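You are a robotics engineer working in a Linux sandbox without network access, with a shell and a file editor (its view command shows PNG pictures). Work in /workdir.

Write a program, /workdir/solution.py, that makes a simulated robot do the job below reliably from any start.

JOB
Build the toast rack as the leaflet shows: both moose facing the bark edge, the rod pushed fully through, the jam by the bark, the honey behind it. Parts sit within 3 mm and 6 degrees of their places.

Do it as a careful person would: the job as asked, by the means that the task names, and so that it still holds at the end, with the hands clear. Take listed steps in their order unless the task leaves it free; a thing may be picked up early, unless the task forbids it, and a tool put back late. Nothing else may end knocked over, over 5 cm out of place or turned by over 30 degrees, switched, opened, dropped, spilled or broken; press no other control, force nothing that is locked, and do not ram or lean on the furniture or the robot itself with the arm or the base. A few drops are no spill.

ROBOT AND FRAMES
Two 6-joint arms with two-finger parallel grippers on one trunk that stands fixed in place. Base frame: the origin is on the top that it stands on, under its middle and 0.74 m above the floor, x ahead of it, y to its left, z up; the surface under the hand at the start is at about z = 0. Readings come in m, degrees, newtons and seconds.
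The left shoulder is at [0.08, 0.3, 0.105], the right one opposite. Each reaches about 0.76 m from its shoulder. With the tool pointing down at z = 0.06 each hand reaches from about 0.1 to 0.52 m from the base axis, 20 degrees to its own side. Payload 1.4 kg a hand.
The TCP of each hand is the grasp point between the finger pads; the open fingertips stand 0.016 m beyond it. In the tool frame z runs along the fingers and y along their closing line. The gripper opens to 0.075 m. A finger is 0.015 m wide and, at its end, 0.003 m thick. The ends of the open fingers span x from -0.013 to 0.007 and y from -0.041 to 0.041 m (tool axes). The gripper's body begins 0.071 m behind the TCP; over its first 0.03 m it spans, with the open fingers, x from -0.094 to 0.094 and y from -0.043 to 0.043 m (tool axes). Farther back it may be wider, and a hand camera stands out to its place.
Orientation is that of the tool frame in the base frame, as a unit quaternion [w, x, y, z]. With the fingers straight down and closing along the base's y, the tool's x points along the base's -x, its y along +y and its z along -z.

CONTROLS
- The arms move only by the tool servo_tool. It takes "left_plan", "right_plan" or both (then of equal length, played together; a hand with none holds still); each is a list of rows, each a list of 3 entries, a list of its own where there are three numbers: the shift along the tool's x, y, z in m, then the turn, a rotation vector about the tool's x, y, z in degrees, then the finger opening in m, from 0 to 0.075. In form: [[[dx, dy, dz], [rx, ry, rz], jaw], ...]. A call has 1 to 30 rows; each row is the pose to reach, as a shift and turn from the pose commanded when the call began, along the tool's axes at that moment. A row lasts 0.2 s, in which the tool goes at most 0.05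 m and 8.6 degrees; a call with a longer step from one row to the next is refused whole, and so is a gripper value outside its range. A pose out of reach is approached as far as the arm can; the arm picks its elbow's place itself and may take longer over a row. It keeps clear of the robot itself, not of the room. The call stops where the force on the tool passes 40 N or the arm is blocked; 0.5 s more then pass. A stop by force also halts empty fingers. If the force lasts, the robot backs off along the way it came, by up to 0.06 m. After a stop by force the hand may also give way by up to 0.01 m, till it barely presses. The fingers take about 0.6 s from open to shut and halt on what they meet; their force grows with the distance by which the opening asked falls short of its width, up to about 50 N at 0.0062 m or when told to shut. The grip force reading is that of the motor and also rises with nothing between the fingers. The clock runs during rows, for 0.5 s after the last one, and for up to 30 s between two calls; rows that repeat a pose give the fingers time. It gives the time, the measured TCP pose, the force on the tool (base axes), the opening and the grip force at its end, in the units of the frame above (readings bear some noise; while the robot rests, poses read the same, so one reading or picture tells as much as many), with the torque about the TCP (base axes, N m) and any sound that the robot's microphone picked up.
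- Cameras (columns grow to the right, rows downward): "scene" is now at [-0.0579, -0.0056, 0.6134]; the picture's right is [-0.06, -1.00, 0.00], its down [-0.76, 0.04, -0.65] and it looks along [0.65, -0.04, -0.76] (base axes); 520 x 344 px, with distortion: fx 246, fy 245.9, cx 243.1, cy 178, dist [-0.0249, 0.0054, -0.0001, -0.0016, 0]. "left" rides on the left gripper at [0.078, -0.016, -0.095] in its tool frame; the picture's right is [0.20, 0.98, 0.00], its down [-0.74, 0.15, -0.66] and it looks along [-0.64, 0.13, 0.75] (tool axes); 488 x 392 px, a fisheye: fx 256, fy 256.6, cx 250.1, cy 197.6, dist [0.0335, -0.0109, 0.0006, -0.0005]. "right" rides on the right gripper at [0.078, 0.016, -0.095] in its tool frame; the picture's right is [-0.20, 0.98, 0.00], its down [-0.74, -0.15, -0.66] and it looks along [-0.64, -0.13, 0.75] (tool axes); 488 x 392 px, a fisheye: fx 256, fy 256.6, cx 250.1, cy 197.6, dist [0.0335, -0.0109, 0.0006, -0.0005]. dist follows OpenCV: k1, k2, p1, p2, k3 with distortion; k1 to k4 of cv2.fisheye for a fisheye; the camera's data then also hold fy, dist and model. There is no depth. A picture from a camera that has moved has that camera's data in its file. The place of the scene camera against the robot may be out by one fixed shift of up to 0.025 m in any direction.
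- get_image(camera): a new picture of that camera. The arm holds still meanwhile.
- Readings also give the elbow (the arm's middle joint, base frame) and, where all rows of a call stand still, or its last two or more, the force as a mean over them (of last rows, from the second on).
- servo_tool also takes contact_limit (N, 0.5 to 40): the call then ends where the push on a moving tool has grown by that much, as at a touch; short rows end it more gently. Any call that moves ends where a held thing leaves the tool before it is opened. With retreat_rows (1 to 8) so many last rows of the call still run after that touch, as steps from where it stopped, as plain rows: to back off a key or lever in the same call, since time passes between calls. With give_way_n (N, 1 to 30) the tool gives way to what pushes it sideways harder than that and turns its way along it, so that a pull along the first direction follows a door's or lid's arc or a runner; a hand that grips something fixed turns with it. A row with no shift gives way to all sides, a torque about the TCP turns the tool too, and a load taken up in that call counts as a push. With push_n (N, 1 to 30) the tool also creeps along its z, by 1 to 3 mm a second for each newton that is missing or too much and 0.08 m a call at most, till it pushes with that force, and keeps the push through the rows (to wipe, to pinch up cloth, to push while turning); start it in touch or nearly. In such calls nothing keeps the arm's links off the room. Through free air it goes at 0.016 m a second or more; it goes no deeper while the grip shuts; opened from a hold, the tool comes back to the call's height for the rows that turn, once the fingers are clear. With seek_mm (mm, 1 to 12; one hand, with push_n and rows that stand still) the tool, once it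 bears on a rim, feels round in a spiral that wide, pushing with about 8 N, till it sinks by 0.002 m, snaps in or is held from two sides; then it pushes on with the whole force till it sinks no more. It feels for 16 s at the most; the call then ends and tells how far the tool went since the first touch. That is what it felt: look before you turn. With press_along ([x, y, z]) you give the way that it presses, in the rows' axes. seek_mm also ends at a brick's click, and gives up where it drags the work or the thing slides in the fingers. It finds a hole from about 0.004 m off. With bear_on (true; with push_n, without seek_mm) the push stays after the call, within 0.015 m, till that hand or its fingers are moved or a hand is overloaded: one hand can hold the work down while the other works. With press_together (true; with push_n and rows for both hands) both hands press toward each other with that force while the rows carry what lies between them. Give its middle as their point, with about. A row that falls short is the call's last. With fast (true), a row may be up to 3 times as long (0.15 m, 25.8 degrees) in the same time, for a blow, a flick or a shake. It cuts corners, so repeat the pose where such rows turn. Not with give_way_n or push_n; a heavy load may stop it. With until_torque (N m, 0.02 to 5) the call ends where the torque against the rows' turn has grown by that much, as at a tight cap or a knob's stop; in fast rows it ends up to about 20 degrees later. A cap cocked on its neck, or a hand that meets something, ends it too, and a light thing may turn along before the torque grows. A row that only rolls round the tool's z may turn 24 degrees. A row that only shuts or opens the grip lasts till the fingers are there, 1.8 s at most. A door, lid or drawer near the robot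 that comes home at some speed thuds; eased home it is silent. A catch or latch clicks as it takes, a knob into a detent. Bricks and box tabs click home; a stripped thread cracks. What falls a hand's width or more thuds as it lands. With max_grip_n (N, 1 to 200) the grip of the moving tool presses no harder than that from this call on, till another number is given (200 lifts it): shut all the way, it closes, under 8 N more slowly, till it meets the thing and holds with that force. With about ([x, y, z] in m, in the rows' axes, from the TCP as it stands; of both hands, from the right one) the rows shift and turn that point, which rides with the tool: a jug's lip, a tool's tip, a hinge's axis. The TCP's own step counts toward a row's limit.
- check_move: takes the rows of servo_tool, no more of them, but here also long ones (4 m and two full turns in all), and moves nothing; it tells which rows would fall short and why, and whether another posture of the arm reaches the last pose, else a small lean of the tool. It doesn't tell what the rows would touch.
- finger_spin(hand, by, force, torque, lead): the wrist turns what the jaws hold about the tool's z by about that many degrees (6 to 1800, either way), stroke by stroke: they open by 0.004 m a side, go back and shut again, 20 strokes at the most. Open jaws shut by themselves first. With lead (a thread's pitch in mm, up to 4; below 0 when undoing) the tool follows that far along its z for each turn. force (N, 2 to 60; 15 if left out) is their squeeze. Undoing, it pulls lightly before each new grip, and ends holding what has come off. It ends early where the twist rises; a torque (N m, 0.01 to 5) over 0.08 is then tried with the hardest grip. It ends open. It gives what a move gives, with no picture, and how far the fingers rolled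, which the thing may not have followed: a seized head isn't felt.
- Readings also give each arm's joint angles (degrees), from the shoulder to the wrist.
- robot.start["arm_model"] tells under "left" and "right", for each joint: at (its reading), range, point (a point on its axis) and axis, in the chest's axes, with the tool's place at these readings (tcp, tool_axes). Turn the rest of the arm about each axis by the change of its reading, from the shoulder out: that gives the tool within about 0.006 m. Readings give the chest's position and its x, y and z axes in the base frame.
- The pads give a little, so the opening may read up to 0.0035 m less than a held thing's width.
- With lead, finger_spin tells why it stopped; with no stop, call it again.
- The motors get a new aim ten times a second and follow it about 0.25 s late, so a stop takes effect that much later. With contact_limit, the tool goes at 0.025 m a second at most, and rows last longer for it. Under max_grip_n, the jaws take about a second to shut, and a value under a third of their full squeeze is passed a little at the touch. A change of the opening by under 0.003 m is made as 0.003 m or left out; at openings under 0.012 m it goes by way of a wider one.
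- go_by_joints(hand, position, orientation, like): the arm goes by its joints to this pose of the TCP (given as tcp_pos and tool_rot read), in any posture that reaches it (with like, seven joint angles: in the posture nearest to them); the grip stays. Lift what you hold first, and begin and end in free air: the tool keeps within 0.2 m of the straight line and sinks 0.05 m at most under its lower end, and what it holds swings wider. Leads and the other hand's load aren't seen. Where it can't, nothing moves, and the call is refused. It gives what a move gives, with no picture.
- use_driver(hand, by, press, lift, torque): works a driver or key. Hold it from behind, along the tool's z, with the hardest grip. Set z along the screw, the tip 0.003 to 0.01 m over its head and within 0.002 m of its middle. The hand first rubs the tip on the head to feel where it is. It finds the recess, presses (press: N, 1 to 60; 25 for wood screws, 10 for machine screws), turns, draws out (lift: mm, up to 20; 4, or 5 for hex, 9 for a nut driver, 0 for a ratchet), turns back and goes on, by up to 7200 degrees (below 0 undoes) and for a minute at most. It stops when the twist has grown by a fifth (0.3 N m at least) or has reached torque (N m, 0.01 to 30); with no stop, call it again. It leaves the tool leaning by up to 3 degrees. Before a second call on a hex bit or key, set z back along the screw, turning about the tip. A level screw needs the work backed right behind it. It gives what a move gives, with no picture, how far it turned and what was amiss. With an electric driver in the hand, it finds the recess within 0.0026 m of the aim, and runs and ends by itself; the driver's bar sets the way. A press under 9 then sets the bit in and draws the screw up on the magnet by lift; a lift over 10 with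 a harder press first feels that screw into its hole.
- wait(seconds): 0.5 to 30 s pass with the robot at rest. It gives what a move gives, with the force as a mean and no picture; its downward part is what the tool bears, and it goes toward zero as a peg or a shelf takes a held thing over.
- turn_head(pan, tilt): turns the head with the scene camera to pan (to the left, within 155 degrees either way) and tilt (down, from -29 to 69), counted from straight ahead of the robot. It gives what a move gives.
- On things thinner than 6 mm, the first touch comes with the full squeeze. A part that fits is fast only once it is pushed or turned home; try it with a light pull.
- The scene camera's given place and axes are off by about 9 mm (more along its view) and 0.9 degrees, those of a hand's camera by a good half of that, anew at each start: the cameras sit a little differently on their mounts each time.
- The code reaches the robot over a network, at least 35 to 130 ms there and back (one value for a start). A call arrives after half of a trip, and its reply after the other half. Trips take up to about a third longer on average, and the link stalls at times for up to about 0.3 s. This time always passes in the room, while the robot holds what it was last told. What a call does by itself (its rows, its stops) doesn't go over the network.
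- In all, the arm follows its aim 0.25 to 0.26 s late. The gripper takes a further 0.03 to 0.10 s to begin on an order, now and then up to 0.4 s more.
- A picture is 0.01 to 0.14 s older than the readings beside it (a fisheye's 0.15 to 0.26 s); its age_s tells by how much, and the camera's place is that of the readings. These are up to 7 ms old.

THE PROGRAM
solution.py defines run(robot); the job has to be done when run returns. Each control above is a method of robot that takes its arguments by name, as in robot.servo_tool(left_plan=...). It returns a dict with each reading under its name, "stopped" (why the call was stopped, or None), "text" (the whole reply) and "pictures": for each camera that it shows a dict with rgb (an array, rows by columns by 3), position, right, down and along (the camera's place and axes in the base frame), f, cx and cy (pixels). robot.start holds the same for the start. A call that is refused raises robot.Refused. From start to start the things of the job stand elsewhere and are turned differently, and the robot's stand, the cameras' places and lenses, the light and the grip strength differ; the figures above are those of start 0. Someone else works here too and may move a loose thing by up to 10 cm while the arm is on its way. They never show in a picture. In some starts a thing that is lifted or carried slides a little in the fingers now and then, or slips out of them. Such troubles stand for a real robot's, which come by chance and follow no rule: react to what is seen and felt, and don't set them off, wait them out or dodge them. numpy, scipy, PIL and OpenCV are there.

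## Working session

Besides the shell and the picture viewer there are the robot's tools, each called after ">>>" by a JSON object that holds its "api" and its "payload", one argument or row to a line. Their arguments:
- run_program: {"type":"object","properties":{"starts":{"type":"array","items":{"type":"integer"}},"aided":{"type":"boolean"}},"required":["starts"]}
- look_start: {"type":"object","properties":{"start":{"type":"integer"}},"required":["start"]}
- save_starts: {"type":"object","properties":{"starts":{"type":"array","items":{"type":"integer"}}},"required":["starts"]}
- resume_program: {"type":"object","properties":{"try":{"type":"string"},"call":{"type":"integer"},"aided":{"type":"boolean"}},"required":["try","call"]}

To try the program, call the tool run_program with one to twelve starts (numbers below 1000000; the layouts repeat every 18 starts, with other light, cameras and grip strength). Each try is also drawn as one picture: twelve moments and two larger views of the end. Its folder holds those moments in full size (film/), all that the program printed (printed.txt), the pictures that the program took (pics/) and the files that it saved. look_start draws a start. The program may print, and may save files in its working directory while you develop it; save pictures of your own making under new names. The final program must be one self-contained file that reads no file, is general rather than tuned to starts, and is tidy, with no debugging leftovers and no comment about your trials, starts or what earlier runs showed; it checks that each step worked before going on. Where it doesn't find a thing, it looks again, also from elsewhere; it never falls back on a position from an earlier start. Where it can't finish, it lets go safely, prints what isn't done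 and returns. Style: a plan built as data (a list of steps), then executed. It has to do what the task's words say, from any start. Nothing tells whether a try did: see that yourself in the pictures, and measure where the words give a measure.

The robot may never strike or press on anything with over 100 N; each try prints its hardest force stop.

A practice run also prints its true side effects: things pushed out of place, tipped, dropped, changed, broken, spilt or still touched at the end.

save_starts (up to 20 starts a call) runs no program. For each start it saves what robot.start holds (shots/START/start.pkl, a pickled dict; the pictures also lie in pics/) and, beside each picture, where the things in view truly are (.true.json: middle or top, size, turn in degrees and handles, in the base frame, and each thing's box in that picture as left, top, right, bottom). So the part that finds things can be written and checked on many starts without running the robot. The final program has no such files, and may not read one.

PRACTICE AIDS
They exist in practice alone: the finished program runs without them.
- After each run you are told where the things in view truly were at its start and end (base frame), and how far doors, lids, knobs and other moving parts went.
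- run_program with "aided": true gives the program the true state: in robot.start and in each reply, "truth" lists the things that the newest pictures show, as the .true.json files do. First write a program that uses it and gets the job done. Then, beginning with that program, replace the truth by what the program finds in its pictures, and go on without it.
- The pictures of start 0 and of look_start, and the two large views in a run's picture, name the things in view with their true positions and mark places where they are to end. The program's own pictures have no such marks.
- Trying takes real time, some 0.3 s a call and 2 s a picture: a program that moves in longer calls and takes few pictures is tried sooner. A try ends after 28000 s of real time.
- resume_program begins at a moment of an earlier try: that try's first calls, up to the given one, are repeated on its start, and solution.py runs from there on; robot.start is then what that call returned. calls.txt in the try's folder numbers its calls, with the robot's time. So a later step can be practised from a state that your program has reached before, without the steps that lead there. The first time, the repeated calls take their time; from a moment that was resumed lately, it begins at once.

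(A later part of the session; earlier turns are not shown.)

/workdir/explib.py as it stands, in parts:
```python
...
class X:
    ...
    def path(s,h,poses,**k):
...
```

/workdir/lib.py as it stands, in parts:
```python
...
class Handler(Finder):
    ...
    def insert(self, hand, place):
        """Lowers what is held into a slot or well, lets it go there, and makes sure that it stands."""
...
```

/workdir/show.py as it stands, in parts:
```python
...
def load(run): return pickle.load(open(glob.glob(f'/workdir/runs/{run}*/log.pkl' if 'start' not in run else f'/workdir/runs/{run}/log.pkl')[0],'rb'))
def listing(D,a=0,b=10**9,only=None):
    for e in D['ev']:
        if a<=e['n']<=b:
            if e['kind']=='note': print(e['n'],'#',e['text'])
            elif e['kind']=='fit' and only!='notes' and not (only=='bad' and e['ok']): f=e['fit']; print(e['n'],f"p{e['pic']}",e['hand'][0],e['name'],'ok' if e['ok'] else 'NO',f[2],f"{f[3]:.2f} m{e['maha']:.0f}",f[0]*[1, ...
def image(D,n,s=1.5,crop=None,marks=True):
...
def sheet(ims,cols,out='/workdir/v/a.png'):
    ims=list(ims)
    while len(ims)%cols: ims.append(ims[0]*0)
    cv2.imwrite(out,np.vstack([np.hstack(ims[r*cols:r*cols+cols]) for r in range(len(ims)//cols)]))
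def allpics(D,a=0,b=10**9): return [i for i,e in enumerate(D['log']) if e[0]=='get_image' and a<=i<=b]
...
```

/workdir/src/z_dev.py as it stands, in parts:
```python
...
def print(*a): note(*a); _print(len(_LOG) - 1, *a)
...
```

>>> {"api": "run_program", "payload": {
  "starts": [100,101,102,103,104,105],
  "aided": true
}}

```text
start 100: the program ran to its end; ended at 5046 s after 2389 calls; force stops 0; side effects: none; picture: runs/028_start100/film.png
truly, at the start (base frame, m): slotted maple block middle [0.343, 0.008, 0.017], turned -72.0 degrees; moose end panel middle [0.357, 0.348, 0.065], turned -91.0 degrees; small fir divider middle [0.353, -0.216, 0.058], turned -88.0 degrees; medium fir divider middle [0.438, -0.213, 0.068], turned -88.0 degrees; tall fir divider middle [0.439, 0.23, 0.078], turned -91.0 degrees; medium fir divider middle [0.442, -0.329, 0.068], turned -88.0 degrees; small fir divider middle [0.358, -0.332, 0.058], turned -88.0 degrees; moose end panel middle [0.354, 0.232, 0.065], turned -91.0 degrees; brass tie rod middle [0.256, -0.278, 0.027], turned -88.0 degrees; mini jam jar middle [0.157, 0.266, 0.025], turned -161.0 degrees; mini honey jar middle [0.273, 0.407, 0.035], turned -129.0 degrees; fir parts board middle [0.35, -0.274, 0.014], turned -88.0 degrees; moose parts board middle [0.351, 0.291, 0.013], turned -91.0 degrees; leaflet middle [0.599, 0.009, 0.133], turned -88.0 degrees; cracker pack middle [0.28, -0.637, 0.011], turned -88.0 degrees; marshmallow pack middle [0.18, -0.653, 0.012], turned -94.0 degrees
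truly, at the end (base frame, m): slotted maple block middle [0.343, 0.008, 0.017], turned -72.0 degrees; moose end panel middle [0.332, 0.049, 0.073], turned 18.0 degrees; small fir divider middle [0.393, -0.164, 0.021], turned -160.0 degrees; medium fir divider middle [0.438, -0.213, 0.068], turned -88.0 degrees; tall fir divider middle [0.439, 0.23, 0.078], turned -91.0 degrees; medium fir divider middle [0.442, -0.329, 0.068], turned -88.0 degrees; small fir divider middle [0.339, 0.024, 0.066], turned 18.0 degrees; moose end panel middle [0.354, 0.232, 0.065], turned -91.0 degrees; brass tie rod middle [0.256, -0.278, 0.027], turned -88.0 degrees; mini jam jar middle [0.157, 0.266, 0.025], turned -161.0 degrees; mini honey jar middle [0.273, 0.407, 0.035], turned -129.0 degrees; fir parts board middle [0.35, -0.274, 0.014], turned -88.0 degrees; moose parts board middle [0.351, 0.291, 0.013], turned -91.0 degrees; cracker pack middle [0.28, -0.637, 0.011], turned -88.0 degrees; marshmallow pack middle [0.18, -0.653, 0.012], turned -94.0 degrees; milk chocolate middle [0.095, -0.655, 0.008], turned -87.0 degrees
108 DROP first moose [397.7 201.9 160.8]
108 Setback at 'set a moose into slot 1, facing the bark': the first moose slipped out of the left hand
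478 Setback at 'set a moose into slot 1, facing the bark': the first moose was not found
846 Setback at 'set a moose into slot 1, facing the bark': the first moose was not found
1248 Setback at 'set a moose into slot 1, facing the bark': the first moose was not found
1616 Setback at 'set a moose into slot 1, facing the bark': the first moose was not found
1981 Setback at 'set a moose into slot 1, facing the bark': the first moose was not found
2226 Setback at 'set a moose into slot 1, facing the bark': the left hand met something on its way
2349 DROP first small fir [ 354.6 -174.5  121.1]
2349 Setback at 'set a small fir into slot 6': the first small fir slipped out of the right hand
2367 Setback at 'set a small fir into slot 6': no grip picks the first small fir up
2369 Setback at 'set a small fir into slot 6': no grip picks the first small fir up
2371 Setback at 'set a small fir into slot 6': no grip picks the first small fir up
2373 Setback at 'set a small fir into slot 6': no grip picks the first small fir up
2375 Setback at 'set a small fir into slot 6': no grip picks the first small fir up
2377 Setback at 'set a small fir into slot 6': no grip picks the first small fir up
2379 Setback at 'set a small fir into slot 6': no grip picks the first small fir up
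2381 Setback at 'set a small fir into slot 6': no grip picks the first small fir up
2383 Setback at 'set a small fir into slot 6': no grip picks the first small fir up
2385 Setback at 'set a small fir into slot 6': no grip picks the first small fir up
2389 Not done: set a small fir into slot 6; set a medium fir into slot 3; set a medium fir into slot 5; set the tall fir into slot 4; set a moose into slot 7, facing the bark; thread the rod through the panels; push the rod home; set the jam into the well by the bark; set the honey into the well behind it; look the rack over; take the hands away
cpu 1381 calls 2390 time 5046

start 101: the program ran to its end; ended at 1211 s after 744 calls; force stops 0; side effects: none; picture: runs/028_start101/film.png
truly, at the start (base frame, m): slotted maple block middle [0.315, 0.115, 0.017], turned -90.0 degrees; moose end panel middle [0.33, 0.454, 0.065], turned -89.0 degrees; small fir divider middle [0.332, -0.11, 0.058], turned -83.0 degrees; medium fir divider middle [0.416, -0.1, 0.068], turned -83.0 degrees; tall fir divider middle [0.417, 0.34, 0.078], turned -89.0 degrees; medium fir divider middle [0.43, -0.215, 0.068], turned -83.0 degrees; small fir divider middle [0.346, -0.225, 0.058], turned -83.0 degrees; moose end panel middle [0.332, 0.338, 0.065], turned -89.0 degrees; brass tie rod middle [0.24, -0.179, 0.027], turned -83.0 degrees; mini jam jar middle [0.212, 0.242, 0.025], turned 87.0 degrees; mini honey jar middle [0.474, 0.379, 0.029], turned 134.0 degrees; moose parts board middle [0.326, 0.396, 0.013], turned -89.0 degrees; fir parts board middle [0.334, -0.168, 0.014], turned -83.0 degrees; cracker pack middle [0.28, -0.537, 0.011], turned -88.0 degrees; marshmallow pack middle [0.18, -0.553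, 0.012], turned -94.0 degrees; brown pizza box left lid wing middle [0.383, -0.662, 0.002], turned to 0.0 degrees (shut 90.0, open 0.0)
truly, at the end (base frame, m): slotted maple block middle [0.315, 0.115, 0.017], turned -90.0 degrees; moose end panel middle [0.316, 0.002, 0.073], turned 0.0 degrees; small fir divider middle [0.316, 0.132, 0.066], turned -1.0 degrees; medium fir divider middle [0.317, 0.106, 0.076], turned 0.0 degrees; tall fir divider middle [0.316, 0.08, 0.086], turned 180.0 degrees; medium fir divider middle [0.316, 0.054, 0.076], turned 0.0 degrees; small fir divider middle [0.316, 0.028, 0.066], turned 180.0 degrees; moose end panel middle [0.317, 0.157, 0.073], turned 0.0 degrees; brass tie rod middle [0.316, 0.074, 0.044], turned -90.0 degrees; mini jam jar middle [0.288, 0.213, 0.045], turned -146.0 degrees; mini honey jar middle [0.345, 0.212, 0.045], turned -134.0 degrees; moose parts board middle [0.326, 0.396, 0.013], turned -89.0 degrees; cracker pack middle [0.28, -0.537, 0.011], turned -88.0 degrees; marshmallow pack middle [0.18, -0.553, 0.012], turned -94.0 degrees; fir parts board middle [0.333, -0.168, 0.014], turned -83.0 degrees; milk chocolate middle [0.095, -0.555, 0.008], turned -87.0 degrees
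truly, parts that move: brown pizza box left lid wing turns from 90 (shut) to 0 (open) degrees: 0 at the start, 0 to 0 on the way, 0 at the end; brown pizza box left back ear turns from 90 (shut) to 0 (open) degrees: 0 at the start, 0 to 0 on the way, 0 at the end; brown pizza box left side turns from 90 (shut) to 0 (open) degrees: 0 at the start, 0 to 0 on the way, 0 at the end
98 DROP second moose [334.9 307.7 109.7]
98 Setback at 'set a moose into slot 1, facing the bark': row 1 steps farther than a row can; nothing moved
102 Setback at 'set a moose into slot 1, facing the bark': the second moose slipped out of the left hand
187 DROP first small fir [338.7   1.8 105.7]
187 Setback at 'set a small fir into slot 2': the first small fir slipped out of the left hand
351 DROP first moose [403.5 -54.8 119.1]
351 Setback at 'set a moose into slot 7, facing the bark': row 1 steps farther than a row can; nothing moved
424 DROP rod [ 252.6 -176.2   52.4]
424 Setback at 'thread the rod through the panels': the rod slipped out of the right hand
525 DROP jam [248.9 204.9  83.6]
525 Setback at 'set the jam into the well by the bark': the jam slipped out of the left hand
557 Setback at 'set the jam into the well by the bark': the fingers missed the jam
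576 Setback at 'set the jam into the well by the bark': the fingers missed the jam
587 Setback at 'set the jam into the well by the bark': the right hand found no clear way
644 DROP honey [452.4 315.3  79.7]
644 Setback at 'set the honey into the well behind it': the honey slipped out of the left hand
742 The toast rack is built.
cpu 104 calls 743 time 1211

start 102: the program ran to its end; ended at 6996 s after 4043 calls; force stops 2, the hardest at 42 N; side effects: none; picture: runs/028_start102/film.png
truly, at the start (base frame, m): slotted maple block middle [0.336, 0.046, 0.017], turned -94.0 degrees; moose end panel middle [0.34, 0.398, 0.065], turned -90.0 degrees; small fir divider middle [0.34, -0.164, 0.058], turned -90.0 degrees; medium fir divider middle [0.425, -0.164, 0.068], turned -90.0 degrees; tall fir divider middle [0.425, 0.282, 0.078], turned -90.0 degrees; medium fir divider middle [0.425, -0.28, 0.068], turned -90.0 degrees; small fir divider middle [0.34, -0.28, 0.058], turned -90.0 degrees; moose end panel middle [0.34, 0.282, 0.065], turned -90.0 degrees; brass tie rod middle [0.241, -0.222, 0.027], turned -90.0 degrees; mini jam jar middle [0.146, 0.177, 0.025], turned 58.0 degrees; mini honey jar middle [0.46, 0.187, 0.025], turned 160.0 degrees; moose parts board middle [0.335, 0.34, 0.013], turned -90.0 degrees; fir parts board middle [0.335, -0.222, 0.014], turned -90.0 degrees; leaflet middle [0.615, 0.052, 0.133], turned -92.0 degrees; cracker pack middle [0.28, -0.587, 0.011], turned -88.0 degrees; marshmallow pack middle [0.18, -0.603, 0.012], turned -94.0 degrees
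truly, at the end (base frame, m): slotted maple block middle [0.335, 0.046, 0.017], turned -95.0 degrees; moose end panel middle [0.339, 0.088, 0.073], turned -5.0 degrees; small fir divider middle [0.329, -0.041, 0.066], turned 175.0 degrees; medium fir divider middle [0.332, -0.015, 0.076], turned 175.0 degrees; tall fir divider middle [0.334, 0.011, 0.086], turned -5.0 degrees; medium fir divider middle [0.335, 0.037, 0.076], turned 175.0 degrees; small fir divider middle [0.337, 0.063, 0.066], turned 175.0 degrees; moose end panel middle [0.328, -0.067, 0.073], turned -5.0 degrees; brass tie rod middle [0.333, 0.005, 0.044], turned -95.0 degrees; mini jam jar middle [0.32, 0.139, 0.049], turned -160.0 degrees; mini honey jar middle [0.462, 0.17, 0.025], turned 167.0 degrees; moose parts board middle [0.336, 0.302, 0.013], turned -88.0 degrees; fir parts board middle [0.335, -0.222, 0.014], turned -90.0 degrees; cracker pack middle [0.28, -0.587, 0.011], turned -88.0 degrees; marshmallow pack middle [0.18, -0.603, 0.012], turned -94.0 degrees; milk chocolate middle [0.095, -0.605, 0.008], turned -87.0 degrees
truly, parts that move: brown pizza box left back ear turns from 90 (shut) to 0 (open) degrees: 0 at the start, 0 to 0 on the way, 0 at the end
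183 DROP second medium fir [397.8  -9.9 143.8]
183 Setback at 'set a medium fir into slot 3': the second medium fir slipped out of the right hand
267 DROP first medium fir [403.9 -41.3 144.1]
267 Setback at 'set a medium fir into slot 5': the first medium fir slipped out of the right hand
349 DROP tall fir [352.2 393.8 125.8]
349 Setback at 'set the tall fir into slot 4': row 1 steps farther than a row can; nothing moved
473 Setback at 'set the tall fir into slot 4': the tall fir does not stand right
540 DROP rod [ 261.5 -218.7   54.4]
540 Setback at 'thread the rod through the panels': the rod slipped out of the right hand
635 DROP jam [306.1 145.2  77.4]
635 Setback at 'set the jam into the well by the bark': the jam slipped out of the left hand
902 Setback at 'set the jam into the well by the bark': the jam was not found
1214 Setback at 'set the jam into the well by the bark': the jam was not found
1500 Setback at 'set the jam into the well by the bark': the jam was not found
1777 Setback at 'set the jam into the well by the bark': the jam was not found
2045 Setback at 'set the jam into the well by the bark': the jam was not found
2366 Setback at 'set the jam into the well by the bark': the jam was not found
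2660 Setback at 'set the jam into the well by the bark': the jam was not found
2944 Setback at 'set the jam into the well by the bark': the jam was not found
3181 Setback at 'set the jam into the well by the bark': the jam was not found
3484 Setback at 'set the jam into the well by the bark': the jam was not found
3776 Setback at 'set the jam into the well by the bark': the jam was not found
4040 Setback at 'set the jam into the well by the bark': the jam was not found
4042 Not done: set the jam into the well by the bark; set the honey into the well behind it; look the rack over; take the hands away
cpu 711 calls 4043 time 6996

start 103: the program ran to its end; ended at 1092 s after 617 calls; force stops 0; side effects: none; picture: runs/028_start103/film.png
truly, at the start (base frame, m): slotted maple block middle [0.332, 0.011, 0.017], turned -64.0 degrees; moose end panel middle [0.34, 0.351, 0.065], turned -90.0 degrees; small fir divider middle [0.33, -0.216, 0.058], turned -86.0 degrees; medium fir divider middle [0.415, -0.21, 0.068], turned -86.0 degrees; tall fir divider middle [0.426, 0.235, 0.078], turned -90.0 degrees; medium fir divider middle [0.422, -0.326, 0.068], turned -86.0 degrees; small fir divider middle [0.337, -0.331, 0.058], turned -86.0 degrees; moose end panel middle [0.341, 0.235, 0.065], turned -90.0 degrees; brass tie rod middle [0.235, -0.28, 0.027], turned -86.0 degrees; mini jam jar middle [0.264, 0.204, 0.035], turned -145.0 degrees; mini honey jar middle [0.383, 0.31, 0.035], turned -177.0 degrees; moose parts board middle [0.336, 0.293, 0.013], turned -90.0 degrees; fir parts board middle [0.329, -0.274, 0.014], turned -86.0 degrees; leaflet middle [0.6, 0.004, 0.133], turned -95.0 degrees; cracker pack middle [0.28, -0.637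, 0.011], turned -88.0 degrees; marshmallow pack middle [0.18, -0.653, 0.012], turned -94.0 degrees
truly, at the end (base frame, m): slotted maple block middle [0.332, 0.011, 0.017], turned -64.0 degrees; moose end panel middle [0.314, 0.05, 0.073], turned 26.0 degrees; small fir divider middle [0.371, -0.067, 0.066], turned -154.0 degrees; medium fir divider middle [0.36, -0.044, 0.076], turned 25.0 degrees; tall fir divider middle [0.348, -0.02, 0.086], turned 26.0 degrees; medium fir divider middle [0.337, 0.004, 0.076], turned -154.0 degrees; small fir divider middle [0.325, 0.026, 0.066], turned 25.0 degrees; moose end panel middle [0.382, -0.091, 0.073], turned 25.0 degrees; brass tie rod middle [0.481, -0.184, 0.007], turned -66.0 degrees; mini jam jar middle [0.264, 0.204, 0.035], turned -145.0 degrees; mini honey jar middle [0.383, 0.31, 0.035], turned -177.0 degrees; fir parts board middle [0.329, -0.274, 0.014], turned -86.0 degrees; moose parts board middle [0.336, 0.293, 0.013], turned -90.0 degrees; cracker pack middle [0.28, -0.637, 0.011], turned -88.0 degrees; marshmallow pack middle [0.18, -0.653, 0.012], turned -94.0 degrees; milk chocolate middle [0.095, -0.655, 0.008], turned -87.0 degrees
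178 DROP second medium fir [462.1 -99.3 166.5]
178 Setback at 'set a medium fir into slot 3': the second medium fir slipped out of the right hand
282 DROP first medium fir [406.  -15.7 147.9]
282 Setback at 'set a medium fir into slot 5': the first medium fir slipped out of the right hand
312 Setback at 'set a medium fir into slot 5': the fingers missed the first medium fir
428 DROP tall fir [424.6 136.3 276.4]
428 Setback at 'set the tall fir into slot 4': the tall fir slipped out of the right hand
571 DROP rod [ 419.2 -212.    52.4]
571 Setback at 'thread the rod through the panels': the rod slipped out of the right hand
589 Setback at 'thread the rod through the panels': no grip picks the rod up
591 Setback at 'thread the rod through the panels': no grip picks the rod up
593 Setback at 'thread the rod through the panels': no grip picks the rod up
595 Setback at 'thread the rod through the panels': no grip picks the rod up
597 Setback at 'thread the rod through the panels': no grip picks the rod up
599 Setback at 'thread the rod through the panels': no grip picks the rod up
601 Setback at 'thread the rod through the panels': no grip picks the rod up
603 Setback at 'thread the rod through the panels': no grip picks the rod up
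605 Setback at 'thread the rod through the panels': no grip picks the rod up
607 Setback at 'thread the rod through the panels': no grip picks the rod up
609 Setback at 'thread the rod through the panels': no grip picks the rod up
611 Setback at 'thread the rod through the panels': no grip picks the rod up
613 Setback at 'thread the rod through the panels': no grip picks the rod up
617 Not done: thread the rod through the panels; push the rod home; set the jam into the well by the bark; set the honey into the well behind it; look the rack over; take the hands away
cpu 109 calls 618 time 1092

start 104: the program ran to its end; ended at 1384 s after 829 calls; force stops 0; side effects: none; picture: runs/028_start104/film.png
truly, at the start (base frame, m): slotted maple block middle [0.338, 0.009, 0.017], turned -88.0 degrees; moose end panel middle [0.34, 0.348, 0.065], turned -90.0 degrees; small fir divider middle [0.342, -0.211, 0.058], turned -90.0 degrees; medium fir divider middle [0.427, -0.21, 0.068], turned -90.0 degrees; tall fir divider middle [0.425, 0.232, 0.078], turned -90.0 degrees; medium fir divider middle [0.427, -0.326, 0.068], turned -90.0 degrees; small fir divider middle [0.342, -0.327, 0.058], turned -90.0 degrees; moose end panel middle [0.34, 0.232, 0.065], turned -90.0 degrees; brass tie rod middle [0.243, -0.269, 0.027], turned -90.0 degrees; mini jam jar middle [0.265, 0.391, 0.035], turned -41.0 degrees; mini honey jar middle [0.209, 0.074, 0.025], turned 106.0 degrees; moose parts board middle [0.335, 0.29, 0.013], turned -90.0 degrees; fir parts board middle [0.337, -0.269, 0.014], turned -90.0 degrees; leaflet middle [0.611, -0.012, 0.133], turned -90.0 degrees; cracker pack middle [0.28, -0.637, 0.011], turned -88.0 degrees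; marshmallow pack middle [0.18, -0.653, 0.012], turned -94.0 degrees
truly, at the end (base frame, m): slotted maple block middle [0.338, 0.015, 0.017], turned -89.0 degrees; moose end panel middle [0.338, 0.057, 0.073], turned 1.0 degrees; small fir divider middle [0.341, -0.072, 0.066], turned -179.0 degrees; medium fir divider middle [0.34, -0.046, 0.076], turned 1.0 degrees; tall fir divider middle [0.34, -0.02, 0.086], turned -179.0 degrees; medium fir divider middle [0.339, 0.006, 0.076], turned 1.0 degrees; small fir divider middle [0.339, 0.032, 0.066], turned 1.0 degrees; moose end panel middle [0.342, -0.098, 0.073], turned 1.0 degrees; brass tie rod middle [0.339, -0.026, 0.044], turned -89.0 degrees; mini jam jar middle [0.309, 0.112, 0.045], turned 16.0 degrees; mini honey jar middle [0.367, 0.114, 0.045], turned 133.0 degrees; fir parts board middle [0.337, -0.269, 0.014], turned -90.0 degrees; moose parts board middle [0.333, 0.292, 0.013], turned -90.0 degrees; cracker pack middle [0.28, -0.637, 0.011], turned -88.0 degrees; marshmallow pack middle [0.18, -0.653, 0.012], turned -94.0 degrees
truly, parts that move: brown pizza box left side turns from 90 (shut) to 0 (open) degrees: 0 at the start, 0 to 0 on the way, 0 at the end; brown pizza box left back ear turns from 90 (shut) to 0 (open) degrees: 0 at the start, 0 to 0 on the way, 0 at the end
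171 DROP second medium fir [ 507.1 -126.7  189.6]
171 Setback at 'set a medium fir into slot 3': the second medium fir slipped out of the right hand
260 DROP first medium fir [ 401.  -175.9  119.7]
260 Setback at 'set a medium fir into slot 5': the first medium fir slipped out of the right hand
287 Setback at 'set a medium fir into slot 5': the fingers missed the first medium fir
316 Setback at 'set a medium fir into slot 5': the fingers missed the first medium fir
355 Setback at 'set a medium fir into slot 5': the fingers missed the first medium fir
506 DROP second moose [432.5 194.1 142.1]
506 Setback at 'set a moose into slot 7, facing the bark': the second moose slipped out of the left hand
609 DROP rod [ 250.  -276.8   53.4]
609 Setback at 'thread the rod through the panels': the rod slipped out of the right hand
704 DROP jam [302.  298.5  65.5]
704 Setback at 'set the jam into the well by the bark': the jam slipped out of the left hand
772 DROP honey [243.5  90.1  78.1]
772 Setback at 'set the honey into the well behind it': the honey slipped out of the left hand
829 The toast rack is built.
cpu 137 calls 830 time 1384

start 105: the program ran to its end; ended at 4375 s after 3089 calls; force stops 0; side effects: none; picture: runs/028_start105/film.png
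truly, at the start (base frame, m): slotted maple block middle [0.306, 0.121, 0.017], turned -87.0 degrees; moose end panel middle [0.34, 0.448, 0.065], turned -90.0 degrees; small fir divider middle [0.324, -0.11, 0.058], turned -100.0 degrees; medium fir divider middle [0.408, -0.124, 0.068], turned -100.0 degrees; tall fir divider middle [0.425, 0.332, 0.078], turned -90.0 degrees; medium fir divider middle [0.388, -0.239, 0.068], turned -100.0 degrees; small fir divider middle [0.305, -0.224, 0.058], turned -100.0 degrees; moose end panel middle [0.34, 0.332, 0.065], turned -90.0 degrees; brass tie rod middle [0.216, -0.151, 0.027], turned -100.0 degrees; mini jam jar middle [0.36, 0.538, 0.025], turned -35.0 degrees; mini honey jar middle [0.458, 0.158, 0.025], turned 33.0 degrees; moose parts board middle [0.335, 0.39, 0.013], turned -90.0 degrees; fir parts board middle [0.309, -0.166, 0.014], turned -100.0 degrees; cracker pack middle [0.28, -0.537, 0.011], turned -88.0 degrees; leaflet middle [0.614, 0.075, 0.133], turned -92.0 degrees; marshmallow pack middle [0.18, -0.553, 0.012], turned -94.0 degrees
truly, at the end (base frame, m): slotted maple block middle [0.306, 0.121, 0.017], turned -87.0 degrees; moose end panel middle [0.173, 0.078, 0.032], turned 41.0 degrees; small fir divider middle [0.211, 0.093, 0.042], turned 83.0 degrees; medium fir divider middle [0.197, 0.121, 0.036], turned -65.0 degrees; tall fir divider middle [0.206, 0.128, 0.035], turned 118.0 degrees; medium fir divider middle [0.21, 0.114, 0.037], turned -73.0 degrees; small fir divider middle [0.187, 0.108, 0.034], turned -80.0 degrees; moose end panel middle [0.292, 0.199, 0.037], turned 64.0 degrees; brass tie rod middle [0.163, 0.102, 0.044], turned 168.0 degrees; mini jam jar middle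 [0.139, -0.136, 0.025], turned -92.0 degrees; mini honey jar middle [0.458, 0.158, 0.025], turned 33.0 degrees; moose parts board middle [0.335, 0.389, 0.013], turned -90.0 degrees; cracker pack middle [0.28, -0.537, 0.011], turned -88.0 degrees; marshmallow pack middle [0.18, -0.553, 0.012], turned -94.0 degrees; fir parts board middle [0.309, -0.166, 0.014], turned -100.0 degrees; milk chocolate middle [0.095, -0.555, 0.008], turned -87.0 degrees
truly, parts that move: brown pizza box left lid wing turns from 90 (shut) to 0 (open) degrees: 0 at the start, 0 to 0 on the way, 0 at the end; brown pizza box left back ear turns from 90 (shut) to 0 (open) degrees: 0 at the start, 0 to 0 on the way, 0 at the end; brown pizza box left side turns from 90 (shut) to 0 (open) degrees: 0 at the start, 0 to 0 on the way, 0 at the end
98 DROP second moose [344.4 221.7 113.1]
98 Setback at 'set a moose into slot 1, facing the bark': row 1 steps farther than a row can; nothing moved
115 Setback at 'set a moose into slot 1, facing the bark': the second moose has slid in the fingers
196 DROP first small fir [317.5 125.2 112. ]
196 Setback at 'set a small fir into slot 2': the first small fir slipped out of the left hand
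486 Setback at 'set the tall fir into slot 4': the tall fir does not stand right
551 DROP first moose [339.7 371.3 114.4]
551 Setback at 'set a moose into slot 7, facing the bark': the first moose slipped out of the left hand
950 Setback at 'set a moose into slot 7, facing the bark': the first moose was not found
982 Setback at 'set a moose into slot 7, facing the bark': the first moose slipped out of the left hand
1060 DROP rod [ 242.1 -142.5   58.3]
1060 Setback at 'thread the rod through the panels': the rod slipped out of the right hand
1155 DROP jam [382.9 288.2 120.1]
1155 Setback at 'set the jam into the well by the bark': the jam slipped out of the left hand
1426 Setback at 'set the jam into the well by the bark': the jam did not go in
1632 Setback at 'set the jam into the well by the bark': the jam did not go in
1835 Setback at 'set the jam into the well by the bark': the jam did not go in
2044 Setback at 'set the jam into the well by the bark': the jam did not go in
2254 Setback at 'set the jam into the well by the bark': the jam did not go in
2454 Setback at 'set the jam into the well by the bark': the jam did not go in
2654 Setback at 'set the jam into the well by the bark': the jam did not go in
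2869 Setback at 'set the jam into the well by the bark': the jam did not go in
3078 Setback at 'set the jam into the well by the bark': the jam did not go in
3088 Not done: set the jam into the well by the bark; set the honey into the well behind it; look the rack over; take the hands away
cpu 534 calls 3089 time 4375
```

```bash
cd /workdir; python show.py 028_start105 notes 1150 1290 | cut -c1-170 | head -50
```

```text
1155 # DROP jam [382.9 288.2 120.1]
1155 # Setback at 'set the jam into the well by the bark': the jam slipped out of the left hand
1173 # loose jam [427.5  12.2  25. ] True [413.6  -2.7  20.8] [0. 0. 1.] [ 1.  0. -0.] None
1173 # take jam 0.0 left [  0.   0. -10.] [-0.  -1.   0.3] 42.6 None
1177 # before []
1189 # before []
1192 # at [] [-0.1  0.1  1.4 -0.4  0.1 -0.1]
1193 # shut 41.1
1195 # pass (array([240.8, -29.7, 215.4]), array([ 0.,  0., 20.]), array([-0., -0., -1.]), None)
1203 # before ['jam']
1206 # at ['jam'] [ 3.2  0.7 -7.9 -1.8  1.  -0.5]
1209 # at ['jam'] [ 4.3  0.9 -6.9 -2.4  0.4 -0. ]
1212 # at ['jam'] [ 4.4  0.9 -5.8 -1.4  0.4 -0.1]
1213 # shut 41.8
1226 # second opinion True [-1.1 -0.4  3.7 -0.4  1.1  0. ]
1227 # pass (array([387. ,  23.7, 208.6]), array([  0.,   0., -10.]), array([0. , 0.5, 0.9]), None)
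1234 # before ['jam']
1237 # at ['jam'] [-0.1 -0.   1.5 -0.1  0.6 -0.2]
1238 # shut 41.5
1251 # second opinion True [ 0.1 -1.7 -0.1 -1.5  0.3 -0. ]
1252 # pass (array([245.6,  -8.1, 171.3]), array([ 0.,  0., 20.]), array([ 0.8,  0.3, -0.5]), 'block')
1259 # before ['jam']
1262 # at ['jam'] [-0.   0.5 -0.1 -0.2 -0.3 -0.3]
1263 # shut 41.7
1276 # second opinion True [ 0.1  0.2  0.1  0.6 -1.4  0. ]
1281 # way in ['block', 'jam']
1282 # STOP  ['right hand out of reach, approached as far as the arm can']
1284 # hover 0 0 [-0.1  3.6 38.3  0.8 -0.2 -0.3]
1285 # STOP  ['right hand out of reach, approached as far as the arm can']
1287 # hover 0 0 [-0.   3.6 38.2  0.8 -0.2 -0.3]
1288 # STOP  ['right hand out of reach, approached as far as the arm can']
1290 # hover 0 0 [-0.   3.6 38.2  0.8 -0.2 -0.3]
```

```bash
cd /workdir && python show.py 028_start105 notes 1290 3100 | grep -v "STOP  \|hover 0\|hover 1\|hover -" | cut -c1-130 | awk 'NR<=14 || NR>=100' | head -40; python show.py 028_start105 pics 1281 1284 1420 1630 3070 1850 2>&1 | tail -1; python - <<'E'
import sys; sys.path.insert(0,'/workdir')
from show import *
D=load('028_start105'); P=np.array(allpics(D)); ids=[int(P[np.abs(P-n).argmin()]) for n in (1281,1300,1430,1640,2260,3080)]
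sheet([image(D,n,1.2) for n in ids],3)
E
```

```text
1293 # height 56.1
1298 # second opinion False [-0.3 -0.2 -1.1  0.3 -1.   0.1]
1298 # second opinion False [-0.3 -0.2 -1.1  0.3 -1.   0.1]
1301 # way in ['block', 'jam']
1313 # height 57.86
1326 # height 57.14
1331 # second opinion False [-0.9 -0.5  0.1  0.3 -1.   0.1]
1331 # second opinion False [-0.9 -0.5  0.1  0.3 -1.   0.1]
1334 # way in ['block', 'jam']
1346 # height 51.95
1359 # height 53.37
1364 # second opinion False [-0.8 -0.4 -0.4  0.2 -0.6  0.1]
1364 # second opinion False [-0.8 -0.4 -0.4  0.2 -0.6  0.1]
1367 # way in ['block', 'jam']
1892 # second opinion True [ 1.4  1.3  0.5 -2.3  3.   0. ]
1896 # way in ['block', 'jam']
1908 # height 78.73
1913 # second opinion False [ 0.6  0.9 -4.2 -3.9  4.7  0.1]
1913 # second opinion False [ 0.6  0.9 -4.2 -3.9  4.7  0.1]
1916 # way in ['block', 'jam']
1928 # height 87.27
1941 # height 90.18
1946 # second opinion False [ 0.8  1.  -4.6 -3.9  4.6  0.1]
1946 # second opinion False [ 0.8  1.  -4.6 -3.9  4.6  0.1]
1949 # way in ['block', 'jam']
1961 # height 87.12
1974 # height 86.62
1982 # second opinion False [ 0.6  0.9 -4.5 -4.   4.7  0. ]
1982 # second opinion False [ 0.6  0.9 -4.5 -4.   4.7  0. ]
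1985 # way in ['block', 'jam']
1997 # height 82.47
2010 # height 85.24
2015 # second opinion False [ 0.7  0.9 -4.5 -4.1  4.7  0. ]
2015 # second opinion False [ 0.7  0.9 -4.5 -4.1  4.7  0. ]
2018 # way in ['block', 'jam']
2030 # height 85.3
2043 # height 86.93
2044 # Setback at 'set the jam into the well by the bark': the jam did not go in
2051 # pass (array([367.5, -17.5, 146.5]), array([  0.,   0., -18.]), array([-0.1,  0.2,  1. ]), None)
2059 # before ['jam']
IndexError: list index out of range
```

View /workdir/v/a.png

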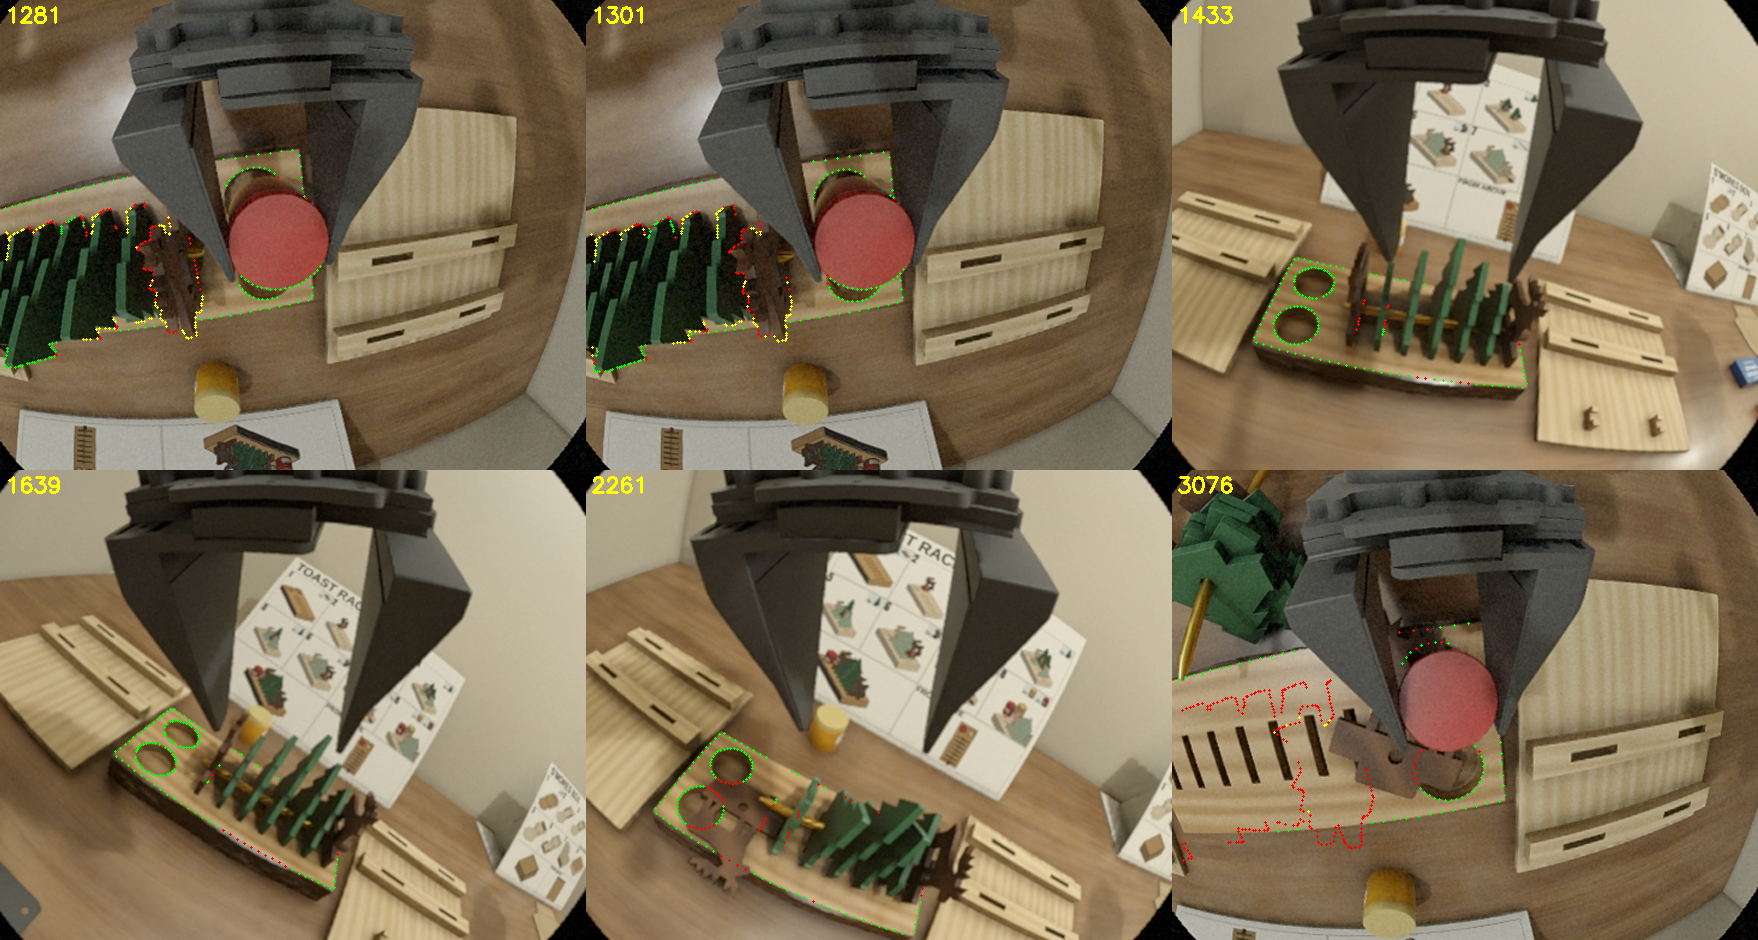

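```bash
cd /workdir && cat src/b_arm.py | sed -n 1,200p | head -130; python - <<'E'
import sys; sys.path.insert(0,'/workdir')
from show import *
D=load('028_start105')
for n in (1279,1282,1285): 
    r=D['log'][n][2]; print(n,D['log'][n][0],r['right_joint angles'],r['right_elbow'],r['right_tcp_pos'],{k:v for k,v in r.items() if 'reach' in k})
print(D['log'][1282][2]['text'][:600]); print([j['range'] for j in D['log'][0][2]['arm_model']['right']['joints']] if 'joints' in D['log'][0][2]['arm_model']['right'] else D['log'][0][2]['arm_model']['right'].keys())
E
```

```text
# ---------------------------------------------------------------- arms and hands

# One finger, with y counted outward from its pad: elbow, knee, tip outside, tip inside, heel, far edge.
FINGER = np.array([(6.9, 24.5, -52.9), (6.9, 7.4, -12.0), (6.8, 2.6, 15.4), (5.7, 0.3, 16.1), (-7.9, -0.4, 11.5),
                   (-53.6, 2.6, -38.9)])
FINGER_ROOT = np.array([(7, 5.5, -66), (7, 25.5, -66), (-70, 5.5, -71), (-66, 25.5, -71)])
OPEN = 75.0


class Fingers:
    """The outline of a hand's fingers as its own camera sees them."""

    convex = True

    def __init__(self, gap):
        self.gap = gap

    def outline(self, eye):
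        parts = []
        for side in (1, -1):
            corners = (FINGER + (0, self.gap / 2, 0)) * (1, side, 1)
            for k, outward in enumerate([(0, side, 0), (0, side, 0), (0, 0, 1), (0, -side, 0), (0, -side, 0)]):
                if k < 3 or self.gap / 2 - eye[1] * side > 6:
                    points, directions = along(corners[k:k + 2], 3.0, closed=False)
                    keep = slice(1, -1) if len(points) > 2 else slice(None)
                    parts += [(p, d, outward, DARK) for p, d in zip(points[keep], directions[keep])]
        return Outline(*map(np.array, zip(*parts)))


def hand_parts(gap):
    """The corners of the convex pieces of a hand: fingers and body, and last its wrist and camera."""
    tip = np.r_[FINGER[1:5], [(-30, 1, -12), (-26, 7.4, -12)]]
    wedge = np.r_[FINGER[[0, 1, 5]], tip[-2:], [(7, 1, -12), (-50, 24.5, -53)], FINGER_ROOT]
    fingers = [(piece + (0, gap / 2, 0)) * (1, side, 1) for piece in (tip, wedge) for side in (1, -1)]
    body = np.array([(x, y, z) for x in (10, -94) for y in (-48, 48) for z in (-66, -101)])
    wrist = np.array([(x, y, z) for x in (-10, -80) for y in (-40, 40) for z in (-100, -260)])
    camera = np.array([(x, y, z) for x in (70, 122) for y in (-42, 42) for z in (-92, -140)])
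    return fingers + [body, wrist, camera]


class Arm:
    """Kinematics of one arm; joint angles are degrees and may be stacks."""

    def __init__(self, start, hand):
        model = start["arm_model"][hand]
        moving = [k for k, axis in enumerate(model["axis"]) if any(axis)]
        at = np.array(model["at"])[moving]
        self.low, self.high = np.array(model["range"])[moving].T + np.outer((1, -1), (0, 0, 0, 2.5, 1, 0))
        points = (np.array(model["point"] + [model["tcp"]])[moving + [-1]] + start["chest position"]) * 1000
        axes = np.array(model["axis"])[moving]
        self.base = points[0] * (1, 1, 0)
        plane = apply(turn("z", -at[0] * axes[0, 2]), points - self.base)
        self.shoulder = plane[1] * (1, 0, 1)
        upper, fore = np.diff(plane[1:4], axis=0)
        self.upper, self.fore = norm(upper), norm(fore)
        self.crook = np.degrees(np.arctan2(fore[0], fore[2])) - at[1] - at[2]
        wrist = points[4] + axes[4] * ((points[5] - points[4]) @ axes[4])
        self.drop = norm(wrist - points[3])
        self.tool = np.array(model["tool_axes"]) @ (points[6] - wrist) * (1, 0, 1)

    def links(self, q):
        """The frames at the six joints, and the tool."""
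        q = np.moveaxis(np.asarray(q, float), -1, 0)
        steps = [shift(*self.base) @ turn("z", -q[0]), shift(*self.shoulder) @ turn("y", q[1]),
                 shift(z=self.upper) @ turn("y", q[2] + self.crook),
                 shift(z=self.fore) @ turn("y", q[3] - self.crook - 180),
                 shift(z=-self.drop) @ turn("x", q[4] - 90), turn("z", q[5]), DOWN @ shift(*self.tool)]
        frames = steps[:1]
        for step in steps[1:]:
            frames.append(frames[-1] @ step)
        return frames

    def pose(self, q):
        return self.links(q)[-1]

    def jacobian(self, q):
        """Twist of the tool, in base axes, for each degree of each joint."""
        axes = [(0, 0, -1), (0, 1, 0), (0, 1, 0), (0, 1, 0), (1, 0, 0), (0, 0, 1)]
        return np.radians([adjoint(link)[:, 3:] @ axis for link, axis in zip(self.links(q), axes)]).T

    def joints(self, pose):
        """Joint angles for a tool pose; the arm is stretched out where that is beyond reach."""
        wrist = pose[..., :3, 3] - pose[..., :3, :3] @ self.tool - self.base
        swing = np.degrees(np.arctan2(wrist[..., 1], wrist[..., 0]))
        r = turn("z", -swing) @ pose @ DOWN
        pitch = np.arctan2(r[..., 0, 2], r[..., 2, 2])
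        lean = np.degrees(np.arcsin(np.clip(-r[..., 1, 2], -1, 1)))
        roll = np.degrees(np.arctan2(r[..., 1, 0], r[..., 1, 1]))
        out = np.hypot(wrist[..., 0], wrist[..., 1]) + self.drop * np.sin(pitch) - self.shoulder[0]
        up = wrist[..., 2] + self.drop * np.cos(pitch) - self.shoulder[2]
        bend = np.arccos(np.clip((out ** 2 + up ** 2 - self.upper ** 2 - self.fore ** 2) / (2 * self.upper * self.fore), -1, 1))
        lift = np.degrees(np.arctan2(out, up) - np.arctan2(self.fore * np.sin(bend), self.upper + self.fore * np.cos(bend)))
        elbow = np.degrees(bend) - self.crook
        return np.stack([-swing, lift, elbow, np.degrees(pitch) + 180 - lift - elbow, lean + 90, roll], -1)

    def leeway(self, q):
        """Degrees that are left to the nearest joint stop or to the stretched arm."""
        room = np.minimum(q - self.low, self.high - q).min(-1)
        return np.minimum(room, 0.6 * (q[..., 2] + self.crook - 22))

    def error_terms(self, q):
        """Shapes that the difference between true and read joint angles takes: zero, gearing and sag."""
        links = self.links(q)
        weight = apply(links[5], [(0, 0, -40)])[..., 0, :]
        sag = [np.cross(weight - link[..., :3, 3], (0, 0, -1))[..., None, :] @ link[..., :3, axis, None]
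               for link, axis in zip(links, (2, 1, 1, 1, 0, 2))]
        sag = np.stack(sag, -1)[..., 0, 0, :] / (1, 300, 250, 100, 100, 1)
        return np.stack([np.ones_like(sag), (q - np.array([0, 15, 100, 55, 90, 0])) / 60, sag - (0, 1, 1, 0, 0, 0)], -2)

1279 servo_tool [83.8, 57.6, 0.0, 46.7, 62.9, 150.3, -108.8] [0.0861, -0.0589, 0.247] [0.2825, 0.2142, 0.1304] {}
1282 servo_tool [83.7, 57.6, 0.0, 47.2, 62.1, 149.9, -108.7] [0.0861, -0.059, 0.2471] [0.2822, 0.2151, 0.1275] {'right hand out of reach, approached as far as the arm can': 'row 2 (row 2: the arm would meet the other arm; short by 0.004 m and 0.0 degrees)'}
1285 servo_tool [83.7, 57.5, 0.0, 47.2, 62.1, 149.9, -108.7] [0.0861, -0.059, 0.2471] [0.2822, 0.2151, 0.1274] {'right hand out of reach, approached as far as the arm can': 'row 1 (row 1: the arm would meet the other arm; short by 0.003 m and 0.0 degrees)'}
time: 2246.1
left_tcp_pos: [0.2724, 0.3686, 0.2297]
left_tool_rot: [0.199, -0.133, 0.971, 0.031]
left_ft_force: [-0.8, -1.0, 0.2]
left_torque: [0.01, -0.03, 0.04]
left_finger_gap: 0.0493
left_finger_force: 0.0
left_joint angles: [-17.8, -17.2, 0.0, 95.0, 79.0, 89.5, -2.2]
left_elbow: [0.0049, 0.282, 0.3572]
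right_tcp_pos: [0.2822, 0.2151, 0.1275]
right_tool_rot: [0.01, 0.862, 0.037, 0.505]
right_ft_force: [-0.3, 2.8, -0.8]
right_torque: [0.0, -0.02, -0.01]
right_finger_gap: 0.0411
right_finger_force: 50.0
right_joint angles: [83.7, 57.6, 0.0, 47.2, 62.1, 149.9, -108.7]
right_elbow: [0.0861, -0
dict_keys(['at', 'range', 'point', 'axis', 'slides', 'tcp', 'tool_axes'])
```

```bash
cd /workdir && python - <<'E'
import sys; sys.path.insert(0,'/workdir')
from show import *
D=load('028_start105')
print([(e['n'],round(e['fit'][3],2)) for e in D['ev'] if e['kind']=='fit' and e['name']=='tall fir' and 1600<e['n']<2100 and e['fit'][3]>0][::2])
for n in range(1280,2300):
    name,k,r=D['log'][n]
    if name=='servo_tool':
        f=max(np.linalg.norm(r[h+'_ft_force']) for h in ('left','right')); 
        if f>6 or r['stopped']: print(n,list(k)[0],round(f,1),r['stopped'],r['right_tcp_pos'])
E
```

```text
[(1606, np.float64(0.81)), (1612, np.float64(0.79)), (1618, np.float64(0.75)), (1625, np.float64(0.83)), (1631, np.float64(0.87)), (1668, np.float64(0.94)), (1679, np.float64(0.87)), (1690, np.float64(0.03)), (1699, np.float64(0.07)), (1716, np.float64(0.04)), (1729, np.float64(0.03)), (1752, np.float64(0.03)), (1762, np.float64(0.03)), (1776, np.float64(0.03)), (1795, np.float64(0.03)), (1801, np.float64(0.03)), (1812, np.float64(0.03)), (1818, np.float64(0.03)), (1828, np.float64(0.03)), (1834, np.float64(0.02)), (1850, np.float64(0.03)), (1899, np.float64(0.07)), (1905, np.float64(0.08)), (1916, np.float64(0.02)), (1922, np.float64(0.05)), (1928, np.float64(0.09)), (1935, np.float64(0.07)), (1941, np.float64(0.05)), (1952, np.float64(0.08)), (1958, np.float64(0.05)), (1965, np.float64(0.08)), (1971, np.float64(0.05)), (1988, np.float64(0.08)), (1994, np.float64(0.05)), (2001, np.float64(0.07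)), (2007, np.float64(0.07)), (2021, np.float64(0.07)), (2027, np.float64(0.1)), (2034, np.float64(0.05)), (2040, np.float64(0.05)), (2055, np.float64(0.34)), (2090, np.float64(0.22))]
1687 right_plan 25.1 None [0.3571, 0.1767, 0.177]
1688 right_plan 28.3 None [0.2793, 0.223, 0.1598]
```

```bash
cd /workdir && python - <<'E'
import sys; sys.path.insert(0,'/workdir')
from show import *
D=load('028_start105')
listing(D,1676,1691,'notes')
for n in range(1680,1694):
    name,k,r=D['log'][n]
    if name=='servo_tool': h=list(k)[0][:-5]; print(n,h,len(k[h+'_plan']),r[h+'_ft_force'],r[h+'_tcp_pos'],r[h+'_joint angles'],[v for a,v in r.items() if 'reach' in a])
sheet([image(D,n,1.2) for n in allpics(D,1668,1700)[:6]],3)
E
```

```text
1685 # second opinion True [-1.4 -0.7  1.4  1.5 -2.3  0. ]
1690 # way in ['block', 'jam']
1691 # STOP  ['right hand out of reach, approached as far as the arm can']
1680 left 11 [-1.4, 0.8, -1.8] [0.3561, 0.0989, 0.3104] [22.9, -11.2, 0.0, 88.3, 48.6, 66.2, 4.5] []
1683 left 13 [0.8, -0.4, 2.2] [0.2815, 0.0571, 0.2443] [61.9, -22.3, 0.0, 112.5, 40.9, 131.0, 58.1] []
1686 left 13 [1.0, -0.5, -0.4] [0.2715, 0.3672, 0.2324] [-17.5, -17.3, 0.0, 94.3, 79.6, 89.7, -1.5] []
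1687 right 30 [4.2, -3.7, 24.5] [0.3571, 0.1767, 0.177] [74.8, 50.9, 0.0, 47.6, 57.3, 145.7, -101.4] []
1688 right 10 [-10.2, 4.0, 26.1] [0.2793, 0.223, 0.1598] [84.4, 55.8, 0.0, 46.8, 58.3, 154.0, -111.6] []
1691 right 7 [-0.7, 1.1, -0.7] [0.2843, 0.2162, 0.1185] [83.4, 57.5, 0.0, 48.5, 60.5, 148.5, -109.7] ['row 2 (row 2: the arm would meet the other arm; short by 0.006 m and 0.0 degrees)']
```

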